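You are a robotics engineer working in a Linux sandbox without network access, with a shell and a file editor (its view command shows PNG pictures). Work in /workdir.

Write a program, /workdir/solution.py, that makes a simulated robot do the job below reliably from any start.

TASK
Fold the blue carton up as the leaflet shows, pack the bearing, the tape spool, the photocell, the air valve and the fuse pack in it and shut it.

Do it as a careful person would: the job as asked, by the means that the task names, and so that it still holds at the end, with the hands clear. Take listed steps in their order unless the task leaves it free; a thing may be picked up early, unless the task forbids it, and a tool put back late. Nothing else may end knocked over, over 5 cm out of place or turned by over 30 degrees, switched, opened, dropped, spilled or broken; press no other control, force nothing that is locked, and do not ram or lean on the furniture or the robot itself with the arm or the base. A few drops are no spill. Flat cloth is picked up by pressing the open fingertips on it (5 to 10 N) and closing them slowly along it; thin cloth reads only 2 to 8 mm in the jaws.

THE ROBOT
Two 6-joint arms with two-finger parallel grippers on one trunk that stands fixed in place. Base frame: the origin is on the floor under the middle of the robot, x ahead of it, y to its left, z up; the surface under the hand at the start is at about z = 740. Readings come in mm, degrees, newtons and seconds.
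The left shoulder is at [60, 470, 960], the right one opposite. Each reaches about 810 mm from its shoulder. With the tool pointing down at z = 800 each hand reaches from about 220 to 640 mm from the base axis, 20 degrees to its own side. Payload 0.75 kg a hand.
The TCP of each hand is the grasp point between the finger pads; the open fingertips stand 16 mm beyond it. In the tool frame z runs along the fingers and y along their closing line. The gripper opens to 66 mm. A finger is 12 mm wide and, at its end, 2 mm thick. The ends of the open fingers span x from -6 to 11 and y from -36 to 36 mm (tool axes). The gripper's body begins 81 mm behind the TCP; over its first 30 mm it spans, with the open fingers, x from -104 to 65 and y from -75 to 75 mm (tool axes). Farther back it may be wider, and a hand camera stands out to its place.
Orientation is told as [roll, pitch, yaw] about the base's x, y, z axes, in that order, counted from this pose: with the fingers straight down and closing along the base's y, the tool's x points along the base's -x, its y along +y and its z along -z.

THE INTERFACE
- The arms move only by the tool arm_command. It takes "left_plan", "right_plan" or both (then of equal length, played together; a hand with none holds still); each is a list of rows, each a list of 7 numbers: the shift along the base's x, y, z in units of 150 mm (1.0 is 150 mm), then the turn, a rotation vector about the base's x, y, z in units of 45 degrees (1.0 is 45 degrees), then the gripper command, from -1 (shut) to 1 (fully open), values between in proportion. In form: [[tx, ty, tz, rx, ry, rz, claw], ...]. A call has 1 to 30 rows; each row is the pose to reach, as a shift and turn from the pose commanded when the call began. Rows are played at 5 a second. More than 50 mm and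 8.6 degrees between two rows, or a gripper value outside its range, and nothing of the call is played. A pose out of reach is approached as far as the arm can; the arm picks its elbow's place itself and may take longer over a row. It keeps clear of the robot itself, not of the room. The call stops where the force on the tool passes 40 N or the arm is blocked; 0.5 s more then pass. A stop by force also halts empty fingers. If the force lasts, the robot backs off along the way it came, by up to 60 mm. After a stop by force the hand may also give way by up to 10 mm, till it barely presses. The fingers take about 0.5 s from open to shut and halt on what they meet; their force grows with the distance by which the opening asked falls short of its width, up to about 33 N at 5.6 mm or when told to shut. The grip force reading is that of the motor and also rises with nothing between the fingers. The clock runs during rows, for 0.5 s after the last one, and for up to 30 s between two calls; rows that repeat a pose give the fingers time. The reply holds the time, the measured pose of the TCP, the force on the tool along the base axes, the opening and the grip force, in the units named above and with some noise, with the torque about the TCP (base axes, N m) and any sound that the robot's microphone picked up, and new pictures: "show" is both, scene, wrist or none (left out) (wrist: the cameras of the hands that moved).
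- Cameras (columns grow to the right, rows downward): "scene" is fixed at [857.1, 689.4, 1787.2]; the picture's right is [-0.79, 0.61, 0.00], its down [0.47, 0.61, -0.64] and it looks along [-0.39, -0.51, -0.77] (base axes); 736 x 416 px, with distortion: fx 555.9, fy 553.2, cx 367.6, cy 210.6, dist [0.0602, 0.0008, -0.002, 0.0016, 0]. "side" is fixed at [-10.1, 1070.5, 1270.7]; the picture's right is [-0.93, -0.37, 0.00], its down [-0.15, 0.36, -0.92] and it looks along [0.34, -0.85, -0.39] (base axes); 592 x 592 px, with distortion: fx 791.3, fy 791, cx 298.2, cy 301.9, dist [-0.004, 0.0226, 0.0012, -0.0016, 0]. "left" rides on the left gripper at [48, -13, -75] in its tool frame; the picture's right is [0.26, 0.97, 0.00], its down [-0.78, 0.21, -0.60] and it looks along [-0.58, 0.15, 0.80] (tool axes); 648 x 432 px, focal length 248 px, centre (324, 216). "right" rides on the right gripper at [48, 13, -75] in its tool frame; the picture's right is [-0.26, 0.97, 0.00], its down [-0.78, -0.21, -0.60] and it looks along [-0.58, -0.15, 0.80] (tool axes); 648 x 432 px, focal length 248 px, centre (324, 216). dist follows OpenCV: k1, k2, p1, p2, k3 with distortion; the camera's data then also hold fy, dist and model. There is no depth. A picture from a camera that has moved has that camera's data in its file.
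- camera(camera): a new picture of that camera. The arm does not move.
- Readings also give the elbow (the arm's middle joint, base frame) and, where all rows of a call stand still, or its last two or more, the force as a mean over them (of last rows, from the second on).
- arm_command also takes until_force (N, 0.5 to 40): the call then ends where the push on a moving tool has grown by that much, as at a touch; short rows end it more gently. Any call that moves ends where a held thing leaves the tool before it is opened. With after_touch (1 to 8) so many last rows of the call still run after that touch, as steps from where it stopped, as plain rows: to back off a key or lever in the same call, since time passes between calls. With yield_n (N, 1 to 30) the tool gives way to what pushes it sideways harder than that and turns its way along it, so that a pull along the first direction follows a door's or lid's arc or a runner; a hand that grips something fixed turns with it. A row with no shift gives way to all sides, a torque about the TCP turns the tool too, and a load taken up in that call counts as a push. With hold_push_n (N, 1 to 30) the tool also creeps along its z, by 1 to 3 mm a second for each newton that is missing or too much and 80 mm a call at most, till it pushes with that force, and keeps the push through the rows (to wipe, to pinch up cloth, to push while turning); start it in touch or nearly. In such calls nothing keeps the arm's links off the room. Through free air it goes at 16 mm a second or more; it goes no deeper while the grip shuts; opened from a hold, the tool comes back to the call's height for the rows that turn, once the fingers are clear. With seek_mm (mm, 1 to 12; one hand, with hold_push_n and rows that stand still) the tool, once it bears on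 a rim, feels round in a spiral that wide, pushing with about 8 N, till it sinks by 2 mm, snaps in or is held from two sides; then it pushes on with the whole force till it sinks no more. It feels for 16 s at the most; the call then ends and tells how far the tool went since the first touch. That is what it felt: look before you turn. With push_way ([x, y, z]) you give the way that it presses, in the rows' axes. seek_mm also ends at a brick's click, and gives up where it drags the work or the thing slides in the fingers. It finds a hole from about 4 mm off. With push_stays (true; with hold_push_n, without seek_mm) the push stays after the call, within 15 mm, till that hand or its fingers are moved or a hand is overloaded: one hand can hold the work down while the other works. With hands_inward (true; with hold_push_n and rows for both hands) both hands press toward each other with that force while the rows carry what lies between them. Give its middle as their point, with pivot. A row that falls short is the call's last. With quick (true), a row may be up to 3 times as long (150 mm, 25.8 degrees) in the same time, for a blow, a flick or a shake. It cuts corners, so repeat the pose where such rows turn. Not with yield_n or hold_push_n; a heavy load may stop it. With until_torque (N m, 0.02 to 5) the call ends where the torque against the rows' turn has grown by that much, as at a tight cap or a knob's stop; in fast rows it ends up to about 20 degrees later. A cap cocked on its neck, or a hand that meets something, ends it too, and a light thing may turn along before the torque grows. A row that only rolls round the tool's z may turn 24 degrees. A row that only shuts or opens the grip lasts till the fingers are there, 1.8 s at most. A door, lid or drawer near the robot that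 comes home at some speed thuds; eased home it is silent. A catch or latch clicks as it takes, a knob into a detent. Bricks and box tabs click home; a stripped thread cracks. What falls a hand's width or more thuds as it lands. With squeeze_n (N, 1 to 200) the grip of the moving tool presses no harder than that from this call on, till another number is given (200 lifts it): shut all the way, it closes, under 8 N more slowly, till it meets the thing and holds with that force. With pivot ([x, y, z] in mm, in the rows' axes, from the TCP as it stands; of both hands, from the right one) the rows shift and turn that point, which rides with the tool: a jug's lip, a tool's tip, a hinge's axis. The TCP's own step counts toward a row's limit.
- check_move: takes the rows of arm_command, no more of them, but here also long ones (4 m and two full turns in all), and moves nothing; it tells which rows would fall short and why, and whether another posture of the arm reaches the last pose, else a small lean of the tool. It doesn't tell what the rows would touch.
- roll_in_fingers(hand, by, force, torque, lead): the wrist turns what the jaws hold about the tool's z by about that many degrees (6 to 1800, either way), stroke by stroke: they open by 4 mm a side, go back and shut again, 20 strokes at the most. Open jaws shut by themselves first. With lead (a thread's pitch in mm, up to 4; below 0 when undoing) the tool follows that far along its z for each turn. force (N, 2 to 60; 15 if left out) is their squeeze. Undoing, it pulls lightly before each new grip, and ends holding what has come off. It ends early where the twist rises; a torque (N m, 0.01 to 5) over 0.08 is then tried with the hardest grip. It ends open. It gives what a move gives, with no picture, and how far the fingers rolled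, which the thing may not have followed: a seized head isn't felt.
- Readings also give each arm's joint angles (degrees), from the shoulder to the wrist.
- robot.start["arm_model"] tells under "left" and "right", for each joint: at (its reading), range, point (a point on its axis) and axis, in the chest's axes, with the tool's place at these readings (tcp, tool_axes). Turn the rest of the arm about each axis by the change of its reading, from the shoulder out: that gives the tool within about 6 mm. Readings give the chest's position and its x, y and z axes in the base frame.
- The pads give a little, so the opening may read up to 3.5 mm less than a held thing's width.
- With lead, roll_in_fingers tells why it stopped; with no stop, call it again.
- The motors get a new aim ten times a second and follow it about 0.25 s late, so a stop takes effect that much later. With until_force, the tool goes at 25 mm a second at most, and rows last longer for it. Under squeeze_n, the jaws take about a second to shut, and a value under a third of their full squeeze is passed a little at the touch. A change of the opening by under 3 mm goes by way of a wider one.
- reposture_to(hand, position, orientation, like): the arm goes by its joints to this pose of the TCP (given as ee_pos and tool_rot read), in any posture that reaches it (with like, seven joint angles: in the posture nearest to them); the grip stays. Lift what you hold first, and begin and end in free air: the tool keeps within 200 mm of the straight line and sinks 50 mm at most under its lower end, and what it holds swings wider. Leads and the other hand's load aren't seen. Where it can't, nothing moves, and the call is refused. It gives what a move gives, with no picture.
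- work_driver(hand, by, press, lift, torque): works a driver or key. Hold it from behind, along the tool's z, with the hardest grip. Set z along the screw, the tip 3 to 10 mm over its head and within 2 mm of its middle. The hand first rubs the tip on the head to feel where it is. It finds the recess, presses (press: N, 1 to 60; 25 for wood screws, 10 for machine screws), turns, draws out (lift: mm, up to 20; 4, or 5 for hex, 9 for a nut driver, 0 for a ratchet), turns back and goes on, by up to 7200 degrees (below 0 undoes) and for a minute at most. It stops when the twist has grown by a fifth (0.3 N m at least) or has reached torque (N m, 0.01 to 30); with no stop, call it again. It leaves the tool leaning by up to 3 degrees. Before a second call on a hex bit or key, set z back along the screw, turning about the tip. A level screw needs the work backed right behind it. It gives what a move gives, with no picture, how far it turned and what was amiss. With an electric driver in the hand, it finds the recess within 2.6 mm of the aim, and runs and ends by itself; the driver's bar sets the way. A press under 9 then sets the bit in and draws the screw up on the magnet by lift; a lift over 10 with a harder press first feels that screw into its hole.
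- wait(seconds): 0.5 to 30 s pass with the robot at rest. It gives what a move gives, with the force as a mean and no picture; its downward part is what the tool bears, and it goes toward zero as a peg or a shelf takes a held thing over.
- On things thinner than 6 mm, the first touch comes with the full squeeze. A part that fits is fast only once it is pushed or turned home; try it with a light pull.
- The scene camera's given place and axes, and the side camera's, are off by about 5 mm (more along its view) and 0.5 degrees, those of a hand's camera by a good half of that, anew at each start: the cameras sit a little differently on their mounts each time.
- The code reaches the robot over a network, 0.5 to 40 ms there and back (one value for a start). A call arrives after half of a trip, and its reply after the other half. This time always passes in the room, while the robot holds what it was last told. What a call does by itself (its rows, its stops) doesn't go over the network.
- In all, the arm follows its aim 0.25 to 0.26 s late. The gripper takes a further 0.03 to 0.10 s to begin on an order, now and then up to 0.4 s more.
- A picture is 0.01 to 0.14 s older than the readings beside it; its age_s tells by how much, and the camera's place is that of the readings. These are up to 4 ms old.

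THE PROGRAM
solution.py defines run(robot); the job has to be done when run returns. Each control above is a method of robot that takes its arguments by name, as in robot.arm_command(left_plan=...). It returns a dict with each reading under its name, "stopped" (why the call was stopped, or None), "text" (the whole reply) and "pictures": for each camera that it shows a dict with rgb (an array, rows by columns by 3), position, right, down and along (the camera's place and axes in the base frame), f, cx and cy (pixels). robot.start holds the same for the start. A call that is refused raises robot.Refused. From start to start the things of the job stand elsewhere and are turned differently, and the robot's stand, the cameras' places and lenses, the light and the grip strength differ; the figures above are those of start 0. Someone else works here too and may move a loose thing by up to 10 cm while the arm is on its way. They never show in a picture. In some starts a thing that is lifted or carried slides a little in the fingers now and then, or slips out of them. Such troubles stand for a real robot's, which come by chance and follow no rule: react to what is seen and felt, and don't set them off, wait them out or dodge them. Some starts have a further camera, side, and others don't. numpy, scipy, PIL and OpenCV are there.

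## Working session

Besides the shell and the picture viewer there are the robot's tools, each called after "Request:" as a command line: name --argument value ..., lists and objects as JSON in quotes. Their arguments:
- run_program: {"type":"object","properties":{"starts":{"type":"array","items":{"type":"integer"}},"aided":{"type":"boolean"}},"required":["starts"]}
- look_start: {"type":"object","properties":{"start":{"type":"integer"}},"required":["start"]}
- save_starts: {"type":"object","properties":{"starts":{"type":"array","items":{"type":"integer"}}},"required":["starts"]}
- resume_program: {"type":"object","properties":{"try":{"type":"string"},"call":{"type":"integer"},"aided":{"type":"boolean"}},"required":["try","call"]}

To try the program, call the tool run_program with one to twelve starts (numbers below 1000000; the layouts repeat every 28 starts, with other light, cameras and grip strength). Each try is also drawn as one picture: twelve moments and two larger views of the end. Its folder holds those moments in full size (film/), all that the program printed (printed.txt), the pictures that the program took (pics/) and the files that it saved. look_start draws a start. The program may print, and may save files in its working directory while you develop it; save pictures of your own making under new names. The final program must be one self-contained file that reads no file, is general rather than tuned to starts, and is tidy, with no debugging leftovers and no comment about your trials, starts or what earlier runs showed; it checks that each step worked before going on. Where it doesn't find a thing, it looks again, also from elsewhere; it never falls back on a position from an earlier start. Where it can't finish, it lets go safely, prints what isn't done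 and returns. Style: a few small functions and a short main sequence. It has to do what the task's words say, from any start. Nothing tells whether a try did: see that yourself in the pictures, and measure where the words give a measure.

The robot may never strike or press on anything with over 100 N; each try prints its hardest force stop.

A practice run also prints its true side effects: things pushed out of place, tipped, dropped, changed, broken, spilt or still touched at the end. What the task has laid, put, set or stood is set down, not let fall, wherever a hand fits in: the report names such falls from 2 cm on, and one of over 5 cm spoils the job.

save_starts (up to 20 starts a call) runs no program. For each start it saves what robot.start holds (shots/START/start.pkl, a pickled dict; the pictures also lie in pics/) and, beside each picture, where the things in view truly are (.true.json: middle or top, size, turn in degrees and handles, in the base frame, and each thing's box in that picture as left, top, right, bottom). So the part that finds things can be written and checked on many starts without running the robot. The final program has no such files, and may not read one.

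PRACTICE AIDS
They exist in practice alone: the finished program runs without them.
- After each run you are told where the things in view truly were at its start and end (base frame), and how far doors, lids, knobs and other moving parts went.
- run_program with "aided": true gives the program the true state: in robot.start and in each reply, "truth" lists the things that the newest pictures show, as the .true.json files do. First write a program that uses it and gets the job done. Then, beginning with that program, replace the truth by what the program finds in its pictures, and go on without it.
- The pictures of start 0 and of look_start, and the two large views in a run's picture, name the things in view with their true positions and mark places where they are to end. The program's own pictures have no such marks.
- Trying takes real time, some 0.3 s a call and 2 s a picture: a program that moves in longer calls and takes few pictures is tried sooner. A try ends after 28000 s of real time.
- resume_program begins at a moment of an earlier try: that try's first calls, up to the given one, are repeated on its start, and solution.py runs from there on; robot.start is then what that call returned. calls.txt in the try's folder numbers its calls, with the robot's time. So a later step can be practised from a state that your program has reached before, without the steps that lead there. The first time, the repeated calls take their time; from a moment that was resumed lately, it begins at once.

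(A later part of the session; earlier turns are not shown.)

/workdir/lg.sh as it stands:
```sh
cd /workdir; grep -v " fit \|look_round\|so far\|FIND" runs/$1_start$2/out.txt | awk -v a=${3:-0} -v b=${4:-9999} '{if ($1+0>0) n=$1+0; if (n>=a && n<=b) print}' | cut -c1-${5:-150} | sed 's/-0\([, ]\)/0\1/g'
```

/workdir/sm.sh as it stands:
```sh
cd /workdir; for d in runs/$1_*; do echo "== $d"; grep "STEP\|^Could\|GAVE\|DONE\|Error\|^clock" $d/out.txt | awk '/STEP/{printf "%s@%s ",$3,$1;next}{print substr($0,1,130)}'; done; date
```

Request:
run_program --starts '[88,91,104,107,110,93]' --aided true

```text
start 88: the program ran to its end; ended at 349 s after 111 calls; force stops 3, the hardest at 40 N; side effects: kit box inner is still touched; picture: runs/089_start88/film.png
truly, at the start (base frame, mm): blue carton middle [401.0, 98.0, 741.0], turned 163.0 degrees; bearing middle [708.0, 278.0, 749.0], turned -125.0 degrees; blue carton inside top [400.0, 96.0, 743.0], turned 163.0 degrees; tape spool middle [293.0, 454.0, 749.0], turned -105.0 degrees; photocell middle [346.0, 334.0, 749.0], turned -14.0 degrees; air valve middle [329.0, -355.0, 750.0], turned -23.0 degrees; fuse pack middle [429.0, -330.0, 749.0], turned 23.0 degrees; blue carton left lid wing middle [444.0, -135.0, 741.0], turned to 0.0 degrees (shut 90.0, open 0.0); blue carton lid middle [339.0, -99.0, 741.0], turned to 0.0 degrees (shut 90.0, open 0.0); blue carton back wall middle [369.0, -3.0, 741.0], turned to -0.0 degrees (shut 90.0, open 0.0); blue carton lid flap middle [311.0, -191.0, 741.0], turned to 0.0 degrees (shut 90.0, open 0.0); blue carton left back ear middle [484.0, -39.0, 741.0], turned to 0.0 degrees (shut 90.0, open 0.0); blue carton right lid wing middle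 [233.0, -69.0, 741.0], turned to 0.0 degrees (shut 90.0, open 0.0); blue carton right back ear middle [254.0, 33.0, 741.0], turned to 0.0 degrees (shut 90.0, open 0.0); blue carton left side middle [516.0, 62.0, 741.0], turned to 0.0 degrees (shut 90.0, open 0.0); blue carton right front ear middle [317.0, 236.0, 741.0], turned to -0.0 degrees (shut 90.0, open 0.0)
truly, at the end (base frame, mm): blue carton middle [405.0, 6.0, 741.0], turned 177.0 degrees; bearing middle [494.0, 309.0, 749.0], turned -165.0 degrees; blue carton inside top [405.0, 4.0, 743.0], turned 177.0 degrees; tape spool middle [293.0, 454.0, 749.0], turned -105.0 degrees; photocell middle [346.0, 334.0, 749.0], turned -14.0 degrees; air valve middle [325.0, -404.0, 750.0], turned -21.0 degrees; fuse pack middle [429.0, -390.0, 749.0], turned 23.0 degrees; blue carton wall top middle [408.0, 70.0, 787.0], turned to 81.8 degrees (shut 90.0, open 0.0); blue carton inner wall middle [407.0, 44.0, 779.0], turned to 9.6 degrees (shut 90.0, open 0.0); blue carton left front ear middle [507.0, 51.0, 767.0], turned to 163.7 degrees (shut 90.0, open 0.0); blue carton front wall middle [409.0, 80.0, 765.0], turned to 106.9 degrees (shut 90.0, open 0.0); blue carton left side middle [512.0, 0.0, 763.0], turned to 64.0 degrees (shut 90.0, open 0.0); blue carton right back ear middle [319.0, -68.0, 775.0], turned to 89.6 degrees (shut 90.0, open 0.0); blue carton left back ear middle [484.0, -77.0, 775.0], turned to 89.5 degrees (shut 90.0, open 0.0); blue carton back wall middle [399.0, -100.0, 742.0], turned to 0.1 degrees (shut 90.0, open 0.0); blue carton right front ear middle [308.0, 61.0, 767.0], turned to 164.3 degrees (shut 90.0, open 0.0)
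truly, parts that move: blue carton left lid wing turns from 90 (shut) to 0 (open) degrees: 0 at the start, 0 to 0 on the way, 0 at the end; blue carton lid turns from 90 (shut) to 0 (open) degrees: 0 at the start, -0.2 to 0 on the way, -0 at the end; blue carton back wall turns from 90 (shut) to 0 (open) degrees: -0 at the start, -0 to 0.3 on the way, 0.1 at the end; blue carton lid flap turns from 90 (shut) to 0 (open) degrees: 0 at the start, 0 to 0 on the way, 0 at the end; blue carton left back ear turns from 90 (shut) to 0 (open) degrees: 0 at the start, -65.1 to 169.6 on the way, 89.5 at the end; blue carton right lid wing turns from 90 (shut) to 0 (open) degrees: 0 at the start, 0 to 0 on the way, 0 at the end; blue carton right back ear turns from 90 (shut) to 0 (open) degrees: 0 at the start, -78.8 to 172 on the way, 89.6 at the end; blue carton left side turns from 90 (shut) to 0 (open) degrees: 0 at the start, 0 to 159.2 on the way, 64 at the end

start 91: the program ran to its end; ended at 235 s after 73 calls; force stops 1, the hardest at 40 N; side effects: none; picture: runs/089_start91/film.png
truly, at the start (base frame, mm): blue carton middle [405.0, 77.0, 741.0], turned 161.0 degrees; bearing middle [276.0, 414.0, 749.0], turned -132.0 degrees; blue carton inside top [404.0, 75.0, 743.0], turned 161.0 degrees; tape spool middle [662.0, 292.0, 749.0], turned -60.0 degrees; photocell middle [340.0, 316.0, 749.0], turned 9.0 degrees; air valve middle [319.0, -375.0, 750.0], turned 166.0 degrees; fuse pack middle [563.0, -306.0, 749.0], turned -47.0 degrees; blue carton lid middle [337.0, -118.0, 741.0], turned to 0.0 degrees (shut 90.0, open 0.0); blue carton back wall middle [370.0, -23.0, 741.0], turned to -0.0 degrees (shut 90.0, open 0.0);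 blue carton right lid wing middle [231.0, -84.0, 741.0], turned to 0.0 degrees (shut 90.0, open 0.0); blue carton left lid wing middle [440.0, -158.0, 741.0], turned to 0.0 degrees (shut 90.0, open 0.0); blue carton right back ear middle [256.0, 17.0, 741.0], turned to 0.0 degrees (shut 90.0, open 0.0); blue carton lid flap middle [305.0, -209.0, 741.0], turned to 0.0 degrees (shut 90.0, open 0.0); blue carton left back ear middle [484.0, -63.0, 741.0], turned to 0.0 degrees (shut 90.0, open 0.0); blue carton inner wall middle [458.0, 228.0, 741.0], turned to 0.0 degrees (shut 90.0, open 0.0); blue carton wall top middle [449.0, 202.0, 741.0], turned to -0.0 degrees (shut 90.0, open 0.0)
truly, at the end (base frame, mm): blue carton middle [424.0, 6.0, 741.0], turned 179.0 degrees; bearing middle [276.0, 414.0, 749.0], turned -132.0 degrees; blue carton inside top [424.0, 4.0, 743.0], turned 179.0 degrees; tape spool middle [495.0, 291.0, 749.0], turned -82.0 degrees; photocell middle [340.0, 316.0, 749.0], turned 9.0 degrees; air valve middle [319.0, -375.0, 750.0], turned 166.0 degrees; fuse pack middle [563.0, -306.0, 749.0], turned -47.0 degrees; blue carton right side middle [321.0, 9.0, 765.0], turned to 74.4 degrees (shut 90.0, open 0.0); blue carton front wall middle [427.0, 112.0, 742.0], turned to 0.0 degrees (shut 90.0, open 0.0); blue carton back wall middle [422.0, -100.0, 742.0], turned to 0.1 degrees (shut 90.0, open 0.0); blue carton right back ear middle [316.0, -96.0, 764.0], turned to -4.8 degrees (shut 90.0, open 0.0); blue carton right front ear middle [321.0, 116.0, 764.0], turned to -4.8 degrees (shut 90.0, open 0.0); blue carton wall top middle [427.0, 139.0, 742.0], turned to -0.0 degrees (shut 90.0, open 0.0); blue carton left side middle [545.0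, 3.0, 742.0], turned to 0.3 degrees (shut 90.0, open 0.0); blue carton inner wall middle [428.0, 166.0, 742.0], turned to 0.1 degrees (shut 90.0, open 0.0); blue carton left front ear middle [547.0, 111.0, 742.0], turned to 0.3 degrees (shut 90.0, open 0.0)
truly, parts that move: blue carton lid turns from 90 (shut) to 0 (open) degrees: 0 at the start, -0.1 to 0 on the way, -0.1 at the end; blue carton back wall turns from 90 (shut) to 0 (open) degrees: -0 at the start, -0 to 0.1 on the way, 0.1 at the end; blue carton right lid wing turns from 90 (shut) to 0 (open) degrees: 0 at the start, 0 to 0 on the way, 0 at the end; blue carton left lid wing turns from 90 (shut) to 0 (open) degrees: 0 at the start, 0 to 0 on the way, 0 at the end; blue carton right back ear turns from 90 (shut) to 0 (open) degrees: 0 at the start, -18.9 to 0 on the way, -4.8 at the end; blue carton lid flap turns from 90 (shut) to 0 (open) degrees: 0 at the start, 0 to 0 on the way, 0 at the end; blue carton left back ear turns from 90 (shut) to 0 (open) degrees: 0 at the start, 0 to 0.2 on the way, 0.2 at the end; blue carton inner wall turns from 90 (shut) to 0 (open) degrees: 0 at the start, 0 to 0.1 on the way, 0.1 at the end

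start 104: the program ran to its end; ended at 611 s after 186 calls; force stops 0; side effects: none; picture: runs/089_start104/film.png
truly, at the start (base frame, mm): blue carton middle [381.0, -75.0, 741.0], turned 8.0 degrees; bearing middle [306.0, 414.0, 749.0], turned -148.0 degrees; blue carton inside top [381.0, -74.0, 743.0], turned 8.0 degrees; tape spool middle [399.0, 374.0, 749.0], turned -29.0 degrees; photocell middle [542.0, 328.0, 749.0], turned -20.0 degrees; air valve middle [288.0, -320.0, 750.0], turned 106.0 degrees; fuse pack middle [400.0, -410.0, 749.0], turned -151.0 degrees; blue carton left side middle [262.0, -92.0, 741.0], turned to 0.0 degrees (shut 90.0, open 0.0); blue carton front wall middle [396.0, -180.0, 741.0], turned to -0.0 degrees (shut 90.0, open 0.0); blue carton left front ear middle [277.0, -199.0, 741.0], turned to -0.0 degrees (shut 90.0, open 0.0); blue carton wall top middle [400.0, -207.0, 741.0], turned to -0.0 degrees (shut 90.0, open 0.0); blue carton back wall middle [366.0, 29.0, 741.0], turned to -0.0 degrees (shut 90.0, open 0.0); blue carton left back ear middle [247.0, 12.0, 741.0], turned to 0.0 degrees (shut 90.0, open 0.0); blue carton inner wall middle [404.0, -234.0, 741.0], turned to 0.0 degrees (shut 90.0, open 0.0); blue carton lid middle [352.0, 129.0, 741.0], turned to 0.0 degrees (shut 90.0, open 0.0); blue carton right side middle [501.0, -58.0, 741.0], turned to 0.0 degrees (shut 90.0, open 0.0)
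truly, at the end (base frame, mm): blue carton middle [402.0, -93.0, 741.0], turned 0.0 degrees; bearing middle [404.0, -61.0, 752.0], turned 45.0 degrees; blue carton inside top [402.0, -91.0, 743.0], turned 0.0 degrees; tape spool middle [462.0, -64.0, 752.0], turned 165.0 degrees; photocell middle [351.0, -64.0, 752.0], turned -91.0 degrees; air valve middle [442.0, -128.0, 753.0], turned -179.0 degrees; fuse pack middle [372.0, -123.0, 752.0], turned 0.0 degrees; blue carton wall top middle [402.0, -171.0, 789.0], turned to 93.5 degrees (shut 90.0, open 0.0); blue carton front wall middle [402.0, -175.0, 766.0], turned to 89.4 degrees (shut 90.0, open 0.0); blue carton inner wall middle [402.0, -168.0, 765.0], turned to 85.7 degrees (shut 90.0, open 0.0); blue carton lid flap middle [402.0, -163.0, 763.0], turned to 84.7 degrees (shut 90.0, open 0.0); blue carton left front ear middle [335.0, -171.0, 765.0], turned to 89.6 degrees (shut 90.0, open 0.0); blue carton right front ear middle [469.0, -172.0, 766.0], turned to 89.6 degrees (shut 90.0, open 0.0); blue carton lid middle [402.0, -86.0, 786.0], turned to 94.9 degrees (shut 90.0, open 0.0); blue carton left side middle [306.0, -92.0, 766.0], turned to 90.7 degrees (shut 90.0, open 0.0); blue carton left lid wing middle [310.0, -87.0, 768.0], turned to 89.8 degrees (shut 90.0, open 0.0)
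truly, parts that move: blue carton left side turns from 90 (shut) to 0 (open) degrees: 0 at the start, 0 to 161.4 on the way, 90.7 at the end; blue carton front wall turns from 90 (shut) to 0 (open) degrees: -0 at the start, -0.1 to 90.5 on the way, 89.4 at the end; blue carton left front ear turns from 90 (shut) to 0 (open) degrees: -0 at the start, -78.9 to 169.9 on the way, 89.6 at the end; blue carton wall top turns from 90 (shut) to 0 (open) degrees: -0 at the start, -0.4 to 95 on the way, 93.5 at the end; blue carton back wall turns from 90 (shut) to 0 (open) degrees: -0 at the start, -0.1 to 90.6 on the way, 88.1 at the end; blue carton left back ear turns from 90 (shut) to 0 (open) degrees: 0 at the start, -78.9 to 172 on the way, 90 at the end; blue carton inner wall turns from 90 (shut) to 0 (open) degrees: 0 at the start, -0.2 to 100.7 on the way, 85.7 at the end; blue carton lid turns from 90 (shut) to 0 (open) degrees: 0 at the start, -0.2 to 94.9 on the way, 94.9 at the end

start 107: the program ran to its end; ended at 122 s after 36 calls; force stops 0; side effects: none; picture: runs/089_start107/film.png
truly, at the start (base frame, mm): blue carton middle [477.0, -56.0, 741.0], turned -175.0 degrees; bearing middle [450.0, 419.0, 749.0], turned 63.0 degrees; blue carton inside top [478.0, -57.0, 743.0], turned -175.0 degrees; tape spool middle [703.0, 198.0, 749.0], turned -156.0 degrees; photocell middle [653.0, 113.0, 749.0], turned 179.0 degrees; air valve middle [540.0, -524.0, 750.0], turned 96.0 degrees; fuse pack middle [384.0, -483.0, 749.0], turned 37.0 degrees; blue carton right back ear middle [367.0, -171.0, 741.0], turned to 0.0 degrees (shut 90.0, open 0.0); blue carton right lid wing middle [386.0, -274.0, 741.0], turned to 0.0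 degrees (shut 90.0, open 0.0); blue carton back wall middle [487.0, -161.0, 741.0], turned to -0.0 degrees (shut 90.0, open 0.0); blue carton right side middle [357.0, -67.0, 741.0], turned to 0.0 degrees (shut 90.0, open 0.0); blue carton lid middle [496.0, -261.0, 741.0], turned to 0.0 degrees (shut 90.0, open 0.0); blue carton lid flap middle [505.0, -357.0, 741.0], turned to 0.0 degrees (shut 90.0, open 0.0); blue carton right front ear middle [348.0, 40.0, 741.0], turned to -0.0 degrees (shut 90.0, open 0.0); blue carton left back ear middle [607.0, -150.0, 741.0], turned to 0.0 degrees (shut 90.0, open 0.0); blue carton left lid wing middle [606.0, -254.0, 741.0], turned to 0.0 degrees (shut 90.0, open 0.0)
truly, at the end (base frame, mm): blue carton middle [299.0, -149.0, 742.0], turned -129.0 degrees; bearing middle [450.0, 419.0, 749.0], turned 63.0 degrees; blue carton inside top [300.0, -150.0, 743.0], turned -129.0 degrees; tape spool middle [495.0, 268.0, 749.0], turned 148.0 degrees; photocell middle [389.0, 285.0, 749.0], turned 128.0 degrees; air valve middle [540.0, -524.0, 750.0], turned 96.0 degrees; fuse pack middle [384.0, -483.0, 749.0], turned 37.0 degrees; blue carton left front ear middle [293.0, 13.0, 742.0], turned to 0.8 degrees (shut 90.0, open 0.0); blue carton right back ear middle [304.0, -309.0, 742.0], turned to 0.1 degrees (shut 90.0, open 0.0); blue carton right lid wing middle [391.0, -367.0, 742.0], turned to 0.0 degrees (shut 90.0, open 0.0); blue carton inner wall middle [175.0, -47.0, 742.0], turned to 0.3 degrees (shut 90.0, open 0.0); blue carton wall top middle [196.0, -64.0, 742.0], turned to 0.2 degrees (shut 90.0, open 0.0); blue carton front wall middle [217.0, -82.0, 742.0], turned to 0.0 degrees (shut 90.0, open 0.0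); blue carton back wall middle [381.0, -216.0, 742.0], turned to -0.1 degrees (shut 90.0, open 0.0); blue carton lid middle [458.0, -280.0, 741.0], turned to 0.1 degrees (shut 90.0, open 0.0); blue carton right side middle [222.0, -242.0, 742.0], turned to 0.1 degrees (shut 90.0, open 0.0)
truly, parts that move: blue carton right back ear turns from 90 (shut) to 0 (open) degrees: 0 at the start, 0 to 0.1 on the way, 0.1 at the end; blue carton right lid wing turns from 90 (shut) to 0 (open) degrees: 0 at the start, 0 to 0 on the way, 0 at the end; blue carton back wall turns from 90 (shut) to 0 (open) degrees: -0 at the start, -0.1 to -0 on the way, -0.1 at the end; blue carton right side turns from 90 (shut) to 0 (open) degrees: 0 at the start, 0 to 0.1 on the way, 0.1 at the end; blue carton lid turns from 90 (shut) to 0 (open) degrees: 0 at the start, 0 to 0.1 on the way, 0.1 at the end; blue carton lid flap turns from 90 (shut) to 0 (open) degrees: 0 at the start, 0 to 0.2 on the way, 0.2 at the end; blue carton right front ear turns from 90 (shut) to 0 (open) degrees: -0 at the start, -0 to -0 on the way, 0 at the end; blue carton left back ear turns from 90 (shut) to 0 (open) degrees: 0 at the start, 0 to 1.1 on the way, 1.1 at the end

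start 110: the program ran to its end; ended at 382 s after 118 calls; force stops 3, the hardest at 40 N; side effects: kit box inner is still touched; picture: runs/089_start110/film.png
truly, at the start (base frame, mm): blue carton middle [495.0, -214.0, 741.0], turned 22.0 degrees; bearing middle [328.0, 162.0, 749.0], turned -136.0 degrees; blue carton inside top [494.0, -212.0, 743.0], turned 22.0 degrees; tape spool middle [601.0, 71.0, 749.0], turned -102.0 degrees; photocell middle [551.0, 229.0, 749.0], turned 78.0 degrees; air valve middle [312.0, -373.0, 750.0], turned 26.0 degrees; fuse pack middle [380.0, -460.0, 749.0], turned 135.0 degrees; blue carton lid flap middle [383.0, 67.0, 741.0], turned to 0.0 degrees (shut 90.0, open 0.0); blue carton lid middle [419.0, -22.0, 741.0], turned to 0.0 degrees (shut 90.0, open 0.0); blue carton left lid wing middle [315.0, -60.0, 741.0], turned to 0.0 degrees (shut 90.0, open 0.0); blue carton left front ear middle [422.0, -358.0, 741.0], turned to -0.0 degrees (shut 90.0, open 0.0); blue carton right lid wing middle [520.0, 21.0, 741.0], turned to 0.0 degrees (shut 90.0, open 0.0); blue carton back wall middle [456.0, -116.0, 741.0], turned to -0.0 degrees (shut 90.0, open 0.0); blue carton left side middle [382.0, -258.0, 741.0], turned to 0.0 degrees (shut 90.0, open 0.0); blue carton front wall middle [534.0, -312.0, 741.0], turned to -0.0 degrees (shut 90.0, open 0.0); blue carton wall top middle [544.0, -338.0, 741.0], turned to -0.0 degrees (shut 90.0, open 0.0)
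truly, at the end (base frame, mm): blue carton middle [413.0, -3.0, 741.0], turned 2.0 degrees; bearing middle [330.0, 477.0, 749.0], turned -136.0 degrees; blue carton inside top [413.0, -1.0, 743.0], turned 2.0 degrees; tape spool middle [495.0, 389.0, 749.0], turned -142.0 degrees; photocell middle [392.0, 405.0, 749.0], turned 79.0 degrees; air valve middle [312.0, -373.0, 750.0], turned 26.0 degrees; fuse pack middle [380.0, -460.0, 749.0], turned 135.0 degrees; blue carton inner wall middle [415.0, -50.0, 801.0], turned to 11.8 degrees (shut 90.0, open 0.0); blue carton right front ear middle [495.0, -62.0, 771.0], turned to 122.4 degrees (shut 90.0, open 0.0); blue carton wall top middle [416.0, -76.0, 791.0], turned to 52.1 degrees (shut 90.0, open 0.0); blue carton front wall middle [416.0, -81.0, 766.0], turned to 96.7 degrees (shut 90.0, open 0.0); blue carton right side middle [516.0, 1.0, 765.0], turned to 74.2 degrees (shut 90.0, open 0.0); blue carton left back ear middle [333.0, 72.0, 772.0], turned to 92.0 degrees (shut 90.0, open 0.0); blue carton left front ear middle [336.0, -68.0, 771.0], turned to 122.4 degrees (shut 90.0, open 0.0); blue carton right back ear middle [487.0, 79.0, 772.0], turned to 89.3 degrees (shut 90.0, open 0.0); blue carton left side middle [310.0, -7.0, 765.0], turned to 74.2 degrees (shut 90.0, open 0.0)
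truly, parts that move: blue carton lid flap turns from 90 (shut) to 0 (open) degrees: 0 at the start, 0 to 0 on the way, 0 at the end; blue carton lid turns from 90 (shut) to 0 (open) degrees: 0 at the start, -0.2 to 0 on the way, -0 at the end; blue carton left lid wing turns from 90 (shut) to 0 (open) degrees: 0 at the start, 0 to 0 on the way, 0 at the end; blue carton left front ear turns from 90 (shut) to 0 (open) degrees: -0 at the start, -78.9 to 169.4 on the way, 122.4 at the end; blue carton right lid wing turns from 90 (shut) to 0 (open) degrees: 0 at the start, 0 to 0 on the way, 0 at the end; blue carton back wall turns from 90 (shut) to 0 (open) degrees: -0 at the start, -0 to 0.4 on the way, 0 at the end; blue carton left side turns from 90 (shut) to 0 (open) degrees: 0 at the start, 0 to 161.1 on the way, 74.2 at the end; blue carton front wall turns from 90 (shut) to 0 (open) degrees: -0 at the start, -0.1 to 102.9 on the way, 96.7 at the end

start 93: the program ran to its end; ended at 516 s after 167 calls; force stops 0; side effects: none; picture: runs/089_start93/film.png
truly, at the start (base frame, mm): blue carton middle [365.0, 149.0, 741.0], turned 176.0 degrees; bearing middle [568.0, 329.0, 749.0], turned -12.0 degrees; blue carton inside top [365.0, 147.0, 743.0], turned 176.0 degrees; tape spool middle [574.0, 240.0, 749.0], turned 12.0 degrees; photocell middle [473.0, 509.0, 749.0], turned 87.0 degrees; air valve middle [325.0, -222.0, 750.0], turned 54.0 degrees; fuse pack middle [561.0, -168.0, 749.0], turned 169.0 degrees; blue carton right lid wing middle [240.0, -52.0, 741.0], turned to 0.0 degrees (shut 90.0, open 0.0); blue carton right back ear middle [238.0, 53.0, 741.0], turned to 0.0 degrees (shut 90.0, open 0.0); blue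 carton lid middle [350.0, -57.0, 741.0], turned to 0.0 degrees (shut 90.0, open 0.0); blue carton back wall middle [358.0, 43.0, 741.0], turned to -0.0 degrees (shut 90.0, open 0.0); blue carton lid flap middle [344.0, -153.0, 741.0], turned to 0.0 degrees (shut 90.0, open 0.0); blue carton right side middle [245.0, 158.0, 741.0], turned to 0.0 degrees (shut 90.0, open 0.0); blue carton left lid wing middle [460.0, -68.0, 741.0], turned to 0.0 degrees (shut 90.0, open 0.0); blue carton left back ear middle [478.0, 35.0, 741.0], turned to 0.0 degrees (shut 90.0, open 0.0); blue carton left side middle [486.0, 140.0, 741.0], turned to 0.0 degrees (shut 90.0, open 0.0)
truly, at the end (base frame, mm): blue carton middle [369.0, 75.0, 742.0], turned -179.0 degrees; bearing middle [568.0, 329.0, 749.0], turned -12.0 degrees; blue carton inside top [369.0, 73.0, 743.0], turned -179.0 degrees; tape spool middle [574.0, 240.0, 749.0], turned 12.0 degrees; photocell middle [473.0, 509.0, 749.0], turned 87.0 degrees; air valve middle [330.0, -403.0, 750.0], turned 53.0 degrees; fuse pack middle [496.0, -387.0, 749.0], turned 164.0 degrees; blue carton lid middle [371.0, -131.0, 741.0], turned to 0.0 degrees (shut 90.0, open 0.0); blue carton left lid wing middle [463.0, -133.0, 760.0], turned to 89.7 degrees (shut 90.0, open 0.0); blue carton lid flap middle [372.0, -227.0, 742.0], turned to 1.3 degrees (shut 90.0, open 0.0); blue carton right lid wing middle [279.0, -135.0, 760.0], turned to 89.8 degrees (shut 90.0, open 0.0); blue carton back wall middle [370.0, -31.0, 742.0], turned to -0.0 degrees (shut 90.0, open 0.0); blue carton left back ear middle [439.0, -3.0, 766.0], turned to 89.6 degrees (shut 90.0, open 0.0); blue carton right back ear middle [301.0, -4.0, 765.0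], turned to 90.3 degrees (shut 90.0, open 0.0); blue carton left side middle [466.0, 76.0, 766.0], turned to 89.9 degrees (shut 90.0, open 0.0); blue carton right side middle [273.0, 74.0, 766.0], turned to 91.0 degrees (shut 90.0, open 0.0)
truly, parts that move: blue carton right lid wing turns from 90 (shut) to 0 (open) degrees: 0 at the start, 0 to 172 on the way, 89.8 at the end; blue carton right back ear turns from 90 (shut) to 0 (open) degrees: 0 at the start, -78.8 to 172 on the way, 90.3 at the end; blue carton lid turns from 90 (shut) to 0 (open) degrees: 0 at the start, -0.1 to 0.1 on the way, 0 at the end; blue carton back wall turns from 90 (shut) to 0 (open) degrees: -0 at the start, -0.1 to 0.3 on the way, -0 at the end; blue carton lid flap turns from 90 (shut) to 0 (open) degrees: 0 at the start, 0 to 3.3 on the way, 1.3 at the end; blue carton right side turns from 90 (shut) to 0 (open) degrees: 0 at the start, 0 to 161.3 on the way, 91 at the end; blue carton left lid wing turns from 90 (shut) to 0 (open) degrees: 0 at the start, 0 to 172 on the way, 89.7 at the end; blue carton left back ear turns from 90 (shut) to 0 (open) degrees: 0 at the start, -71.7 to 168.5 on the way, 89.6 at the end
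```

```bash
cd /workdir && sh sm.sh 089
```

```text
== runs/089_start104
0@0 1@8 2@12 3@46 4@53 5@67 6@84 7@87 8@118 9@127 Could not pack the tape spool: the tape spool is not in the fingers
10@146 11@153 12@159 13@166 14@172 DONE
clock 610.6
== runs/089_start107
0@0 1@18 Could not bring the blank within reach: the carton is not as it was expected
Could not bring the blank within reach: out of reach
GAVE UP
clock 122.3
== runs/089_start110
0@0 1@23 2@28 3@62 4@76 5@91 Could not fold the front wall over them: stopped in row 5 (right hand): the force on the tool passed its limit at 40 N (the readin
Could not fold the front wall over them: stopped in row 11 (right hand): the force on the tool passed its limit at 40 N (the readi
GAVE UP
clock 382.3
== runs/089_start88
0@0 1@23 2@27 3@61 4@69 5@84 Could not fold the front wall over them: stopped in row 5 (left hand): the force on the tool passed its limit at 40 N (the reading
Could not fold the front wall over them: stopped in row 11 (left hand): the force on the tool passed its limit at 40 N (the readin
GAVE UP
clock 349.3
== runs/089_start91
0@0 1@13 2@17 Could not fold the sides up: stopped in row 25 (left hand): the force on the tool passed its limit at 40 N (the readings are from 
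Could not fold the sides up: the near side does not stay up
GAVE UP
clock 234.6
== runs/089_start93
0@0 1@19 2@23 3@62 4@69 5@83 6@96 7@99 Could not fold the lid's wings and flap: stopped in row 6 (right hand): the arm was blocked (hand on something outside); the comma
Could not fold the lid's wings and flap: stopped in row 4 (right hand): the arm was blocked (hand on something outside); the comma
GAVE UP
clock 515.8
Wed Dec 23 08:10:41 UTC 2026
```

```bash
cd /workdir && sh lg.sh 089 88 76 96 220; echo; sh lg.sh 089 110 86 103 220
```

```text
76 fold_ear l -71,-124,78 e -1,0,2 F -1,0,2 w66/0 [400, 12, 741, 180, 0] lfe=87 ls=72
76 FIT l ok (148, 140) pose 403,15,180 err 3,3,0 wob 0,0,0 fs 73/72 ffe 87/87
77 right_side r 1,40,4 e 0,-1,0 F 5,5,20 w0/23 l -95,-27,36 e 2,3,0 F -13,8,-6 w66/0 [399, 13, 741, -180, 0] ls=92
78 right_side r 1,40,4 e 0,-1,0 F 5,7,22 w0/23 l -70,-122,75 e 0,2,-1 F -9,4,-4 w66/0
78 FIT l ok (179, 171) pose 403,16,180 err 4,3,0 wob 0,0,0 fs 92/91
79 fold_ear l 69,-124,77 e -1,0,1 F -1,-1,2 w66/0 [400, 13, 741, -180, 0]
79 FIT l ok (197, 184) pose 402,16,181 err 2,3,1 wob 0,0,0 ns 84/83 nfe -41/-41
80 fold_ear l 68,-41,12 e  F 3,-6,3 w20/0
81 fold_ear l 81,-33,12 e 1,2,1 F -4,5,-3 w20/0
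82 fold_ear l 68,-124,78 e -2,0,2 F 1,-2,3 w66/0 [400, 14, 741, -180, 0] rfe=89 rs=75
82 FIT l ok (200, 184) pose 401,17,181 err 1,3,1 wob 0,0,-1 ns 77/75 nfe 91/89
83 right_side r -1,42,4 e -1,-1,0 F -1,1,20 w0/24 l 96,-31,37 e -1,-1,1 F 7,-7,4 w66/1 rs=92
84 right_side r -1,42,4 e -1,-1,0 F 1,2,19 w0/23 l 71,-123,77 e 1,1,1 F -6,6,-3 w66/0
84 FIT l ok (225, 220) pose 401,17,181 err 1,3,1 wob 0,0,0 ns 94/92
84 STEP 5 fold the front wall over them 247.6
85 fold_front l 0,-199,80 e 0,1,0 F 5,-4,0 w66/0
85 FIT l ok (120, 120) pose 402,17,181 err 2,3,1 wob 0,0,0 fw -0/0 wt -2/-0
86 touch r 0,41,4 e -1,-2,0 F -1,1,18 w0/23 l 1,-189,2 e 1,0,1 F 2,-2,13 w29/0
87 sweep r -1,41,4 e -1,-1,0 F 1,10,20 w0/23 l 2,-181,2 e 2,2,0 F 5,-16,6 w31/4
88 sweep r 0,41,4 e -1,-1,0 F 4,8,20 w0/24 l 2,-163,42 e 1,-3,-1 F 3,-11,2 w31/3 iw=25 wt=28
89 fold_front r 0,41,4 e -1,-2,0 F 1,2,20 w0/24 l 0,-201,79 e 0,-1,-1 F 3,-2,1 w66/0 iw=7 wt=8
89 FIT l ok (109, 108) pose 402,16,181 err 2,2,1 wob 0,0,0 fw -1/0 wt 14/8
90 touch r 0,40,4 e -1,-2,0 F 1,2,20 w0/24 l 1,-189,2 e 1,-1,1 F 2,-2,15 w29/0
91 sweep r 0,40,4 e 0,-2,0 F 1,1,2 w0/24 l 3,-180,2 e 3,3,0 F -3,2,-1 w30/0
91    !! stopped in row 5 (left hand): the force on the tool passed its limit at 40 N (the readings are from after the stop); the commanded pose is now the measured one
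Could not fold the front wall over them: stopped in row 5 (left hand): the force on the tool passed its limit at 40 N (the readings are from after the stop); the commanded pose is now the measured one
92 let_go l 4,-182,117 e 1,-2,-3 F -1,2,-5 w66/0
93 let_go r 1,41,116 e 1,1,-4 F 0,-1,-5 w66/0

86 fold_ear r 69,-123,78 e -1,1,2 F 0,-2,2 w66/0 [403, -12, 741, -1, 0]
86 FIT r ok (177, 166) pose 404,-9,-1 err 1,3,0 wob 0,0,0 ns 84/83 nfe -40/-41
87 fold_ear r 69,-43,12 e  F 2,-5,3 w20/0
88 fold_ear r 82,-35,11 e 1,0,0 F -5,6,-3 w20/0
89 fold_ear r 70,-124,76 e 0,1,0 F 4,-3,1 w66/0 lfe=89 ls=75
89 FIT r ok (189, 176) pose 403,-10,-1 err 0,2,0 wob 0,0,0 ns 77/75 nfe 91/89
90 right_side r 97,-31,37 e 0,-1,1 F 7,-7,3 w66/0 l 0,39,4 e 0,-1,0 F 0,2,19 w0/23 ls=92
91 right_side r 70,-123,77 e 0,1,1 F -6,6,-2 w66/0 l 0,39,3 e 0,-1,0 F 2,2,19 w0/23
91 FIT r ok (206, 188) pose 403,-10,-1 err 0,2,0 wob 0,0,0 ns 94/92
91 STEP 5 fold the front wall over them 280.1
92 fold_front r 0,-201,80 e 0,-1,0 F 6,-4,0 w66/0
92 FIT r ok (118, 113) pose 404,-10,-1 err 1,2,0 wob 0,0,0 fw -1/0 wt -2/-0
93 touch r 2,-191,2 e 2,-3,1 F 7,-8,22 w30/1 l 1,39,4 e 0,-1,0 F 0,0,17 w0/23
94 sweep r 1,-184,3 e 1,-2,1 F -2,1,0 w31/0 l 1,38,4 e 0,-2,0 F 0,0,4 w0/23
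94    !! stopped in row 5 (right hand): the force on the tool passed its limit at 40 N (the readings are from after the stop); the commanded pose is now the measured one
Could not fold the front wall over them: stopped in row 5 (right hand): the force on the tool passed its limit at 40 N (the readings are from after the stop); the commanded pose is now the measured one
95 let_go l 3,40,116 e 2,2,-5 F -1,-2,-4 w66/0
96 let_go r 4,-187,118 e 2,-3,-3 F 0,0,-4 w66/0
```

```bash
cd /workdir && sh lg.sh 089 91 17 60 200
```

```text
17 slide r -108,142,77 e 2,1,-4 F 0,1,-4 w66/0 l 100,-144,80 e 2,-2,-2 F -1,-1,-4 w66/0 [397, 15, 742, 179, 0]
17 FIT l ok (78, 67) pose 398,16,179 err 1,1,0 wob 0,0,-0
17 STEP 2 fold the sides up 58.6
18 hold_base r 1,330,128 e 1,0,-2 F -8,-4,-2 w66/0
19 hold l -11,10,44 e -1,0,-1 F 6,-5,3 w0/24
20 hold l -9,10,4 e 1,0,0 F 5,-4,20 w0/23
21 fold r 151,41,73 e 0,1,1 F 3,7,2 w66/0 [397, 15, 741, 179, 0]
21 FIT r ok (131, 130) pose 399,17,178 err 2,2,-1 wob 0,0,0 ns 3/0 nfe -2/0 nbe -0/0
22 touch r 150,40,1 e -1,0,0 F 0,2,14 w66/0 l -8,10,4 e 1,0,0 F 5,-6,20 w0/24
23 sweep r 144,41,1 e -1,1,0 F 17,7,6 w66/0 l -8,10,4 e 0,0,0 F -7,-5,22 w0/23
24 sweep r 130,48,26 e 0,7,-10 F 6,-3,-6 w66/0 l -11,12,4 e -2,1,0 F -11,2,18 w0/24 [402, 13, 741, -180, 0] rs=12
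25 fold r 149,40,70 e -1,0,-2 F 0,-1,-5 w66/0 l -11,12,4 e -2,1,0 F 0,1,18 w0/23 rs=7
25 FIT r ok (125, 124) pose 403,15,180 err 1,2,0 wob 0,0,0 ns 9/7 nfe -1/0 nbe 0/0
26 touch r 152,41,1 e 1,1,0 F 2,4,15 w66/0 l -7,10,4 e -2,1,0 F -1,0,18 w0/23
27 sweep r 143,41,1 e -2,1,0 F 19,8,7 w66/0 l -7,10,4 e -2,1,0 F -5,-3,18 w0/24
28 sweep r 60,40,30 e 1,0,6 F -1,-2,2 w30/0 l -6,11,6 e -2,2,2 F -1,0,0 w0/0 [405, 12, 741, 180, 0] rs=143 rbe=-19 rfe=-19
28    !! stopped in row 25 (left hand): the force on the tool passed its limit at 40 N (the readings are from after the stop); the commanded pose is now the measured one
Could not fold the sides up: stopped in row 25 (left hand): the force on the tool passed its limit at 40 N (the readings are from after the stop); the commanded pose is now the measured one
29 let_go l -6,7,114 e 0,-4,-6 F -1,1,-5 w66/0
30 let_go r 59,41,117 e -1,1,-3 F 0,0,-5 w66/0
39 pull r -1,332,132 e -1,2,2 F -1,-1,3 w66/0
40 pull l 97,-19,25 e 0,1,0 F 0,0,5 w2/30
41 pull l 98,-20,109 e 1,0,-1 F -2,1,-5 w66/0 [403, 11, 742, 180, 0] rs=75
41 FIT l ok (177, 173) pose 403,13,180 err 0,2,0 wob 0,0,0 ns 75/75 nfe -6/-5 nbe -4/-5
42 hold_base r 0,330,130 e 0,0,0 F -6,-2,0 w66/0
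43 hold l -10,8,43 e 0,-2,-2 F 6,-5,2 w0/24
44 hold l -12,10,4 e -2,0,0 F 3,-3,21 w0/24
45 fold r 150,39,73 e -1,-1,1 F 3,7,2 w66/0 [404, 10, 741, 180, 0]
45 FIT r ok (121, 119) pose 412,16,179 err 8,6,-1 wob 0,0,1 ns 71/75 nfe 0/-5 nbe -5/-5
46 sweep r 53,46,19 e -5,6,-4 F 4,7,4 w30/0 l -3,12,5 e -1,0,0 F -1,-1,20 w0/24
47 sweep r 48,51,13 e -10,11,-10 F 0,0,3 w30/0
48 fold r 150,40,72 e 0,0,0 F 3,6,1 w66/0 l -3,12,5 e -2,0,0 F 1,-2,19 w0/24 rs=70
48 FIT r ok (87, 76) pose 409,15,179 err 5,5,-1 wob 0,0,0 ns 65/70 nfe 12/-5 nbe -6/-5
49 sweep r 53,45,20 e -6,5,-3 F 6,6,2 w30/0 l -6,12,5 e -2,0,0 F 4,-4,19 w0/23 rs=75
50 sweep r 48,49,15 e -10,9,-8 F 3,3,2 w30/0
51 sweep r 46,54,9 e -12,14,-14 F 2,2,2 w30/0
52 fold r 149,39,73 e -1,-1,1 F 2,6,2 w66/0 l -6,12,5 e -2,0,0 F 2,-3,18 w0/24 rs=67
52 FIT r ok (97, 83) pose 405,13,180 err 1,3,0 wob 0,0,0 ns 67/67 nfe -6/-5 nbe -6/-5
53 sweep r 53,47,19 e -5,7,-4 F 4,7,4 w30/0 l -10,10,4 e -2,0,0 F 0,-3,20 w0/23 rs=75
54 sweep r 49,51,13 e -9,11,-10 F 2,3,3 w30/0
55 fold r 149,38,74 e -1,-2,2 F 4,6,2 w66/0 l -10,10,4 e -2,0,0 F -2,1,18 w0/23 rs=64
55 FIT r ok (99, 85) pose 405,12,179 err 1,2,-1 wob 0,0,0 ns 65/64 nfe -12/-5 nbe -6/-5
56 sweep r 53,45,19 e -5,5,-4 F 4,7,2 w30/0 l -10,9,4 e -2,0,0 F 1,-1,19 w0/24 rs=75
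57 sweep r 49,51,14 e -9,11,-9 F 2,2,2 w30/0
58 fold r 149,40,74 e -1,0,2 F 3,7,1 w66/0 l -10,9,4 e -2,0,0 F -2,1,18 w0/24 rs=66
58 FIT r ok (87, 73) pose 405,12,179 err 1,2,-1 wob 0,0,0 ns 66/66 nfe 12/-5 nbe -6/-5
59 sweep r 54,45,20 e -4,5,-3 F 5,6,3 w30/0 l -10,9,4 e -2,0,0 F 6,-7,20 w0/24 rs=75
60 sweep r 49,49,14 e -9,9,-9 F 0,0,3 w30/0
```

```bash
cd /workdir && sh lg.sh 089 93 96 167 190
```

```text
96 look_from_front l 0,-120,90 e 0,0,0 F 5,-5,0 w66/0 [407, 18, 741, -178, 0]
96 FIT l ok (183, 171) pose 409,16,182 err 2,-2,0 wob 0,0,-0
96 STEP 6 pull the tray forward 306.0
97 pull r 1,330,130 e 1,0,0 F 7,2,-1 w66/0
98 pull l 97,-20,25 e 0,0,0 F 0,-3,4 w2/20
99 pull l 96,-21,111 e -1,-1,1 F 1,1,-5 w66/0 [399, 77, 741, -180, 0]
99 FIT l ok (262, 262) pose 401,76,180 err 2,-1,0 wob 0,0,0
99 STEP 7 fold the lid's wings and flap 319.6
100 hold r 1,329,130 e 1,-1,0 F 5,3,-1 w66/0 l 0,203,43 e 0,-2,-2 F 5,-9,3 w0/14
101 hold l -1,205,4 e -1,0,0 F 2,-3,18 w0/14
102 fold r 137,253,74 e 0,-1,2 F -1,0,3 w66/0 [399, 76, 741, -180, 0]
102 FIT r ok (169, 168) pose 403,76,180 err 4,0,0 wob 0,0,0 nw -1/0
103 touch r 139,256,0 e 2,2,-1 F 3,2,6 w66/0 l 0,205,3 e -1,0,0 F 6,-11,23 w0/15
104 sweep r 129,258,0 e -3,4,0 F 23,12,15 w66/0 l -2,205,4 e -4,0,0 F -9,-7,23 w0/14
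105 sweep r 118,264,21 e 0,8,-7 F 15,2,-2 w66/0 l -2,205,3 e -3,0,0 F -7,-5,22 w0/14 [395, 76, 742, -177, 0] rlw=32
106 fold r 140,255,71 e 2,1,-1 F 3,4,1 w66/0 l -2,206,3 e -3,1,-1 F 5,-8,22 w0/14 rlw=11
106 FIT r ok (158, 153) pose 400,76,182 err 5,0,-1 wob 0,0,0 nw 4/11
107 touch r 138,256,0 e 1,2,-1 F 5,5,10 w66/0 l 3,206,3 e -3,1,0 F 0,-3,24 w0/15
108 sweep r 127,259,0 e -5,5,0 F 22,7,8 w66/0 l 2,205,3 e -4,0,0 F -7,-10,26 w0/14
109 sweep r 100,268,25 e -18,11,-3 F 4,-3,-5 w66/0 l 2,206,3 e -4,1,0 F -11,0,25 w0/14 [394, 76, 742, -176, 0] rlw=73
110 fold r 139,255,70 e 2,1,-2 F 4,3,2 w66/0 l 2,206,3 e -4,1,-1 F 1,-4,27 w0/14 rlw=35
110 FIT r ok (225, 219) pose 398,74,184 err 4,-2,0 wob 0,0,0 nw 35/35
111 touch r 139,255,0 e 1,1,-1 F 7,9,17 w66/0 l 4,204,3 e -4,1,-1 F 3,-3,23 w0/14
112 sweep r 110,263,3 e -22,9,3 F 6,1,0 w66/0 l 5,204,4 e -4,1,0 F -15,4,20 w0/14
113 sweep r 58,256,7 e 1,2,2 F 13,8,19 w32/3 l 7,206,3 e -1,2,-1 F -7,8,20 w0/14 [386, 74, 742, -175, 0] rlw=172
114 fold r 137,252,73 e -1,-2,1 F 0,0,3 w66/0 l 7,206,3 e -1,2,-1 F -2,1,20 w0/14 rlw=90
114 FIT r ok (167, 159) pose 391,74,185 err 5,0,0 wob 0,0,0 nw 90/90
115 fold r -137,254,72 e 1,0,0 F 8,3,1 w66/0
115 FIT r ok (131, 126) pose 389,73,186 err 3,-1,1 wob 0,0,0 fw -1/0
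116 touch r -136,255,1 e 1,1,0 F 10,5,13 w65/0 l 5,205,3 e -1,2,-1 F -2,3,19 w0/14
117 sweep r -130,254,1 e 1,0,0 F -22,0,-2 w66/0 l 5,205,3 e -1,3,-1 F 7,7,19 w0/14
118 sweep r -119,256,26 e 0,2,-3 F -23,-1,3 w66/0 l 7,205,3 e 1,2,-1 F 13,-3,22 w0/14 [387, 74, 742, -176, 0] llw=40
119 fold r -137,255,72 e 1,1,0 F 10,3,2 w66/0 l 7,205,4 e 1,2,0 F 1,0,18 w0/14 llw=15
119 FIT r ok (101, 93) pose 388,74,185 err 1,0,1 wob 0,0,0 fw 10/15
120 touch r -136,255,1 e 1,1,0 F 5,4,11 w65/0 l 6,206,4 e 1,2,0 F -1,3,18 w0/14
121 sweep r -127,254,1 e 4,0,0 F -16,2,0 w66/0 l 5,206,3 e 0,2,-1 F 14,-5,21 w0/14
122 sweep r -55,252,7 e 2,-2,2 F -2,1,11 w30/0 l 6,207,3 e 2,3,-1 F 1,2,20 w0/14 [390, 73, 742, -177, 0] llw=172
123 fold r -137,254,73 e 0,0,1 F 2,2,3 w66/0 l 7,207,3 e 2,3,-1 F 0,-1,19 w0/14 llw=90
123 FIT r ok (119, 113) pose 391,73,184 err 1,0,1 wob 0,0,0 fw 92/90
124 fold r -24,329,72 e 1,0,0 F 3,0,2 w66/0
124 FIT r ok (58, 58) pose 393,72,183 err 3,-1,0 wob 0,0,0 f -1/0
125 touch r -25,329,1 e 0,1,0 F 2,2,12 w42/0 l 5,204,3 e 1,3,-1 F -4,8,17 w0/14
126 sweep r -24,322,1 e 1,-1,0 F 9,21,5 w47/7 l 5,204,3 e 1,3,0 F -3,-6,20 w0/14
127 sweep r -3,270,26 e 22,-41,-3 F 1,0,-4 w43/0 l 5,205,3 e 1,3,0 F -1,-5,18 w0/14 [389, 74, 742, -176, 0]
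128 fold r -22,330,70 e 3,2,-2 F 5,3,0 w66/0 l 5,205,3 e 1,3,0 F -2,6,17 w0/14
128 FIT r ok (60, 60) pose 393,72,184 err 4,-2,0 wob 0,0,0 f -0/0
129 touch r -24,328,1 e 1,0,0 F 0,0,12 w42/0 l 5,205,3 e 1,3,-1 F -5,8,20 w0/15
130 sweep r -23,321,1 e 2,-1,0 F 2,21,7 w47/9 l 5,205,3 e 1,3,0 F 3,-16,25 w0/14
131 sweep r 2,264,24 e 26,-46,-5 F 0,0,-5 w43/0 l 5,205,3 e 2,3,0 F -1,-8,21 w0/14 [388, 74, 742, -176, 0]
132 fold r -24,329,72 e 1,1,0 F 4,3,2 w66/0 l 5,205,3 e 1,3,-1 F 0,0,23 w0/14
132 FIT r ok (56, 56) pose 392,72,184 err 4,-2,0 wob 0,0,0 f 0/0
133 touch r -25,329,1 e 0,1,0 F 2,1,11 w42/0 l 5,205,3 e 2,3,-1 F -1,4,23 w0/14
134 sweep r -24,321,1 e 1,-1,0 F 8,26,5 w48/10 l 5,205,3 e 1,3,0 F -1,-11,25 w0/14
135 sweep r -22,315,10 e 2,4,-19 F 4,2,2 w43/0 l 5,205,4 e 2,4,0 F -1,0,2 w0/14 [388, 74, 741, -176, 0]
135    !! stopped in row 6 (right hand): the arm was blocked (hand on something outside); the commanded pose is now the measured one
Could not fold the lid's wings and flap: stopped in row 6 (right hand): the arm was blocked (hand on something outside); the commanded pose is now the measured one
136 let_go l 4,202,116 e -1,-3,-4 F -1,2,-5 w66/0
137 let_go r -23,319,112 e 0,4,-8 F 0,0,-5 w66/0
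146 hold r 0,331,129 e 0,1,-1 F -2,-2,3 w66/0 l 0,204,44 e 0,-1,-1 F 5,-8,4 w0/14
147 hold l 0,205,3 e 0,0,-1 F 4,-9,22 w0/15
148 fold r 137,254,73 e -1,0,1 F -1,0,3 w66/0 [378, 74, 742, -179, 0]
148 FIT r ok (170, 167) pose 381,74,181 err 3,0,0 wob 0,0,0 nw 90/90
149 fold r -137,255,72 e 1,1,0 F 2,1,3 w66/0
149 FIT r ok (103, 105) pose 380,74,182 err 2,0,1 wob 0,0,0 fw 91/90
150 fold r -25,329,73 e 0,1,1 F -2,0,3 w66/0
150 FIT r ok (58, 58) pose 381,73,181 err 3,-1,0 wob 0,0,0 f -0/0
151 touch r -26,330,1 e -1,2,0 F -1,0,12 w42/0 l 0,204,3 e -1,1,-1 F 2,-5,22 w0/15
152 sweep r -25,322,1 e 0,0,0 F 1,18,5 w46/8 l 0,206,4 e -1,2,-1 F -2,-10,20 w0/15
153 sweep r -4,276,27 e 20,-35,-2 F 0,0,-5 w42/0 l 1,206,4 e -1,3,0 F -1,-7,20 w0/15 [378, 73, 741, -179, 0]
154 fold r -23,329,71 e 2,1,-1 F 4,1,2 w66/0 l 1,206,4 e -1,3,-1 F -4,6,18 w0/15
154 FIT r ok (61, 61) pose 381,72,181 err 3,-1,0 wob 0,0,0 f 0/0
155 touch r -26,330,1 e -1,1,0 F 1,0,11 w42/0 l 0,205,4 e -1,3,0 F -3,7,20 w0/15
156 sweep r -25,322,1 e 0,-1,0 F 1,20,6 w47/9 l 0,205,4 e -1,3,0 F -3,-7,22 w0/15
157 sweep r -2,271,26 e 22,-39,-3 F 0,0,-4 w42/0 l 1,206,3 e 0,3,-1 F -3,-5,21 w0/15 [378, 73, 742, -179, 0]
158 fold r -23,330,70 e 2,1,-2 F 7,3,1 w66/0 l 1,205,3 e 0,3,-1 F 0,2,21 w0/15 [378, 73, 741, -179, 0]
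158 FIT r ok (60, 60) pose 381,72,181 err 3,-1,0 wob 0,0,0 f 0/0
159 touch r -25,329,1 e 0,1,0 F 2,2,13 w42/0 l 0,205,3 e 0,3,-1 F 0,2,23 w0/15
160 sweep r -23,321,1 e 2,-1,0 F 10,26,4 w47/10 l 0,205,4 e 0,3,-1 F 2,-16,26 w0/15
161 sweep r 3,267,25 e 27,-44,-4 F 1,0,-6 w42/0 l 1,206,4 e 0,4,-1 F -3,-5,23 w0/14 [377, 73, 742, -179, 0]
162 fold r -25,329,72 e 0,1,0 F 2,1,3 w66/0 l 1,206,3 e 0,4,-1 F -2,3,25 w0/15 [377, 73, 741, -179, 0]
162 FIT r ok (59, 59) pose 381,72,181 err 4,-1,0 wob 0,0,0 f 0/0
163 touch r -25,329,1 e 0,1,0 F 3,2,10 w42/0 l 1,206,3 e 0,4,-1 F -5,10,26 w0/15
164 sweep r -24,321,1 e 1,-1,0 F 3,25,5 w48/11 l 1,205,3 e 0,3,-1 F 0,-18,28 w0/14
165 sweep r -25,321,4 e 0,11,-25 F 1,3,1 w43/1 l 0,206,4 e 0,3,-1 F 0,0,2 w0/14 [376, 74, 742, -178, 0] lf=3
165    !! stopped in row 4 (right hand): the arm was blocked (hand on something outside); the commanded pose is now the measured one
Could not fold the lid's wings and flap: stopped in row 4 (right hand): the arm was blocked (hand on something outside); the commanded pose is now the measured one
166 let_go l 0,204,116 e 0,-1,-5 F -2,2,-4 w66/0
167 let_go r -22,318,115 e 2,-2,-5 F 0,-1,-5 w66/0
GAVE UP
clock 515.8
```

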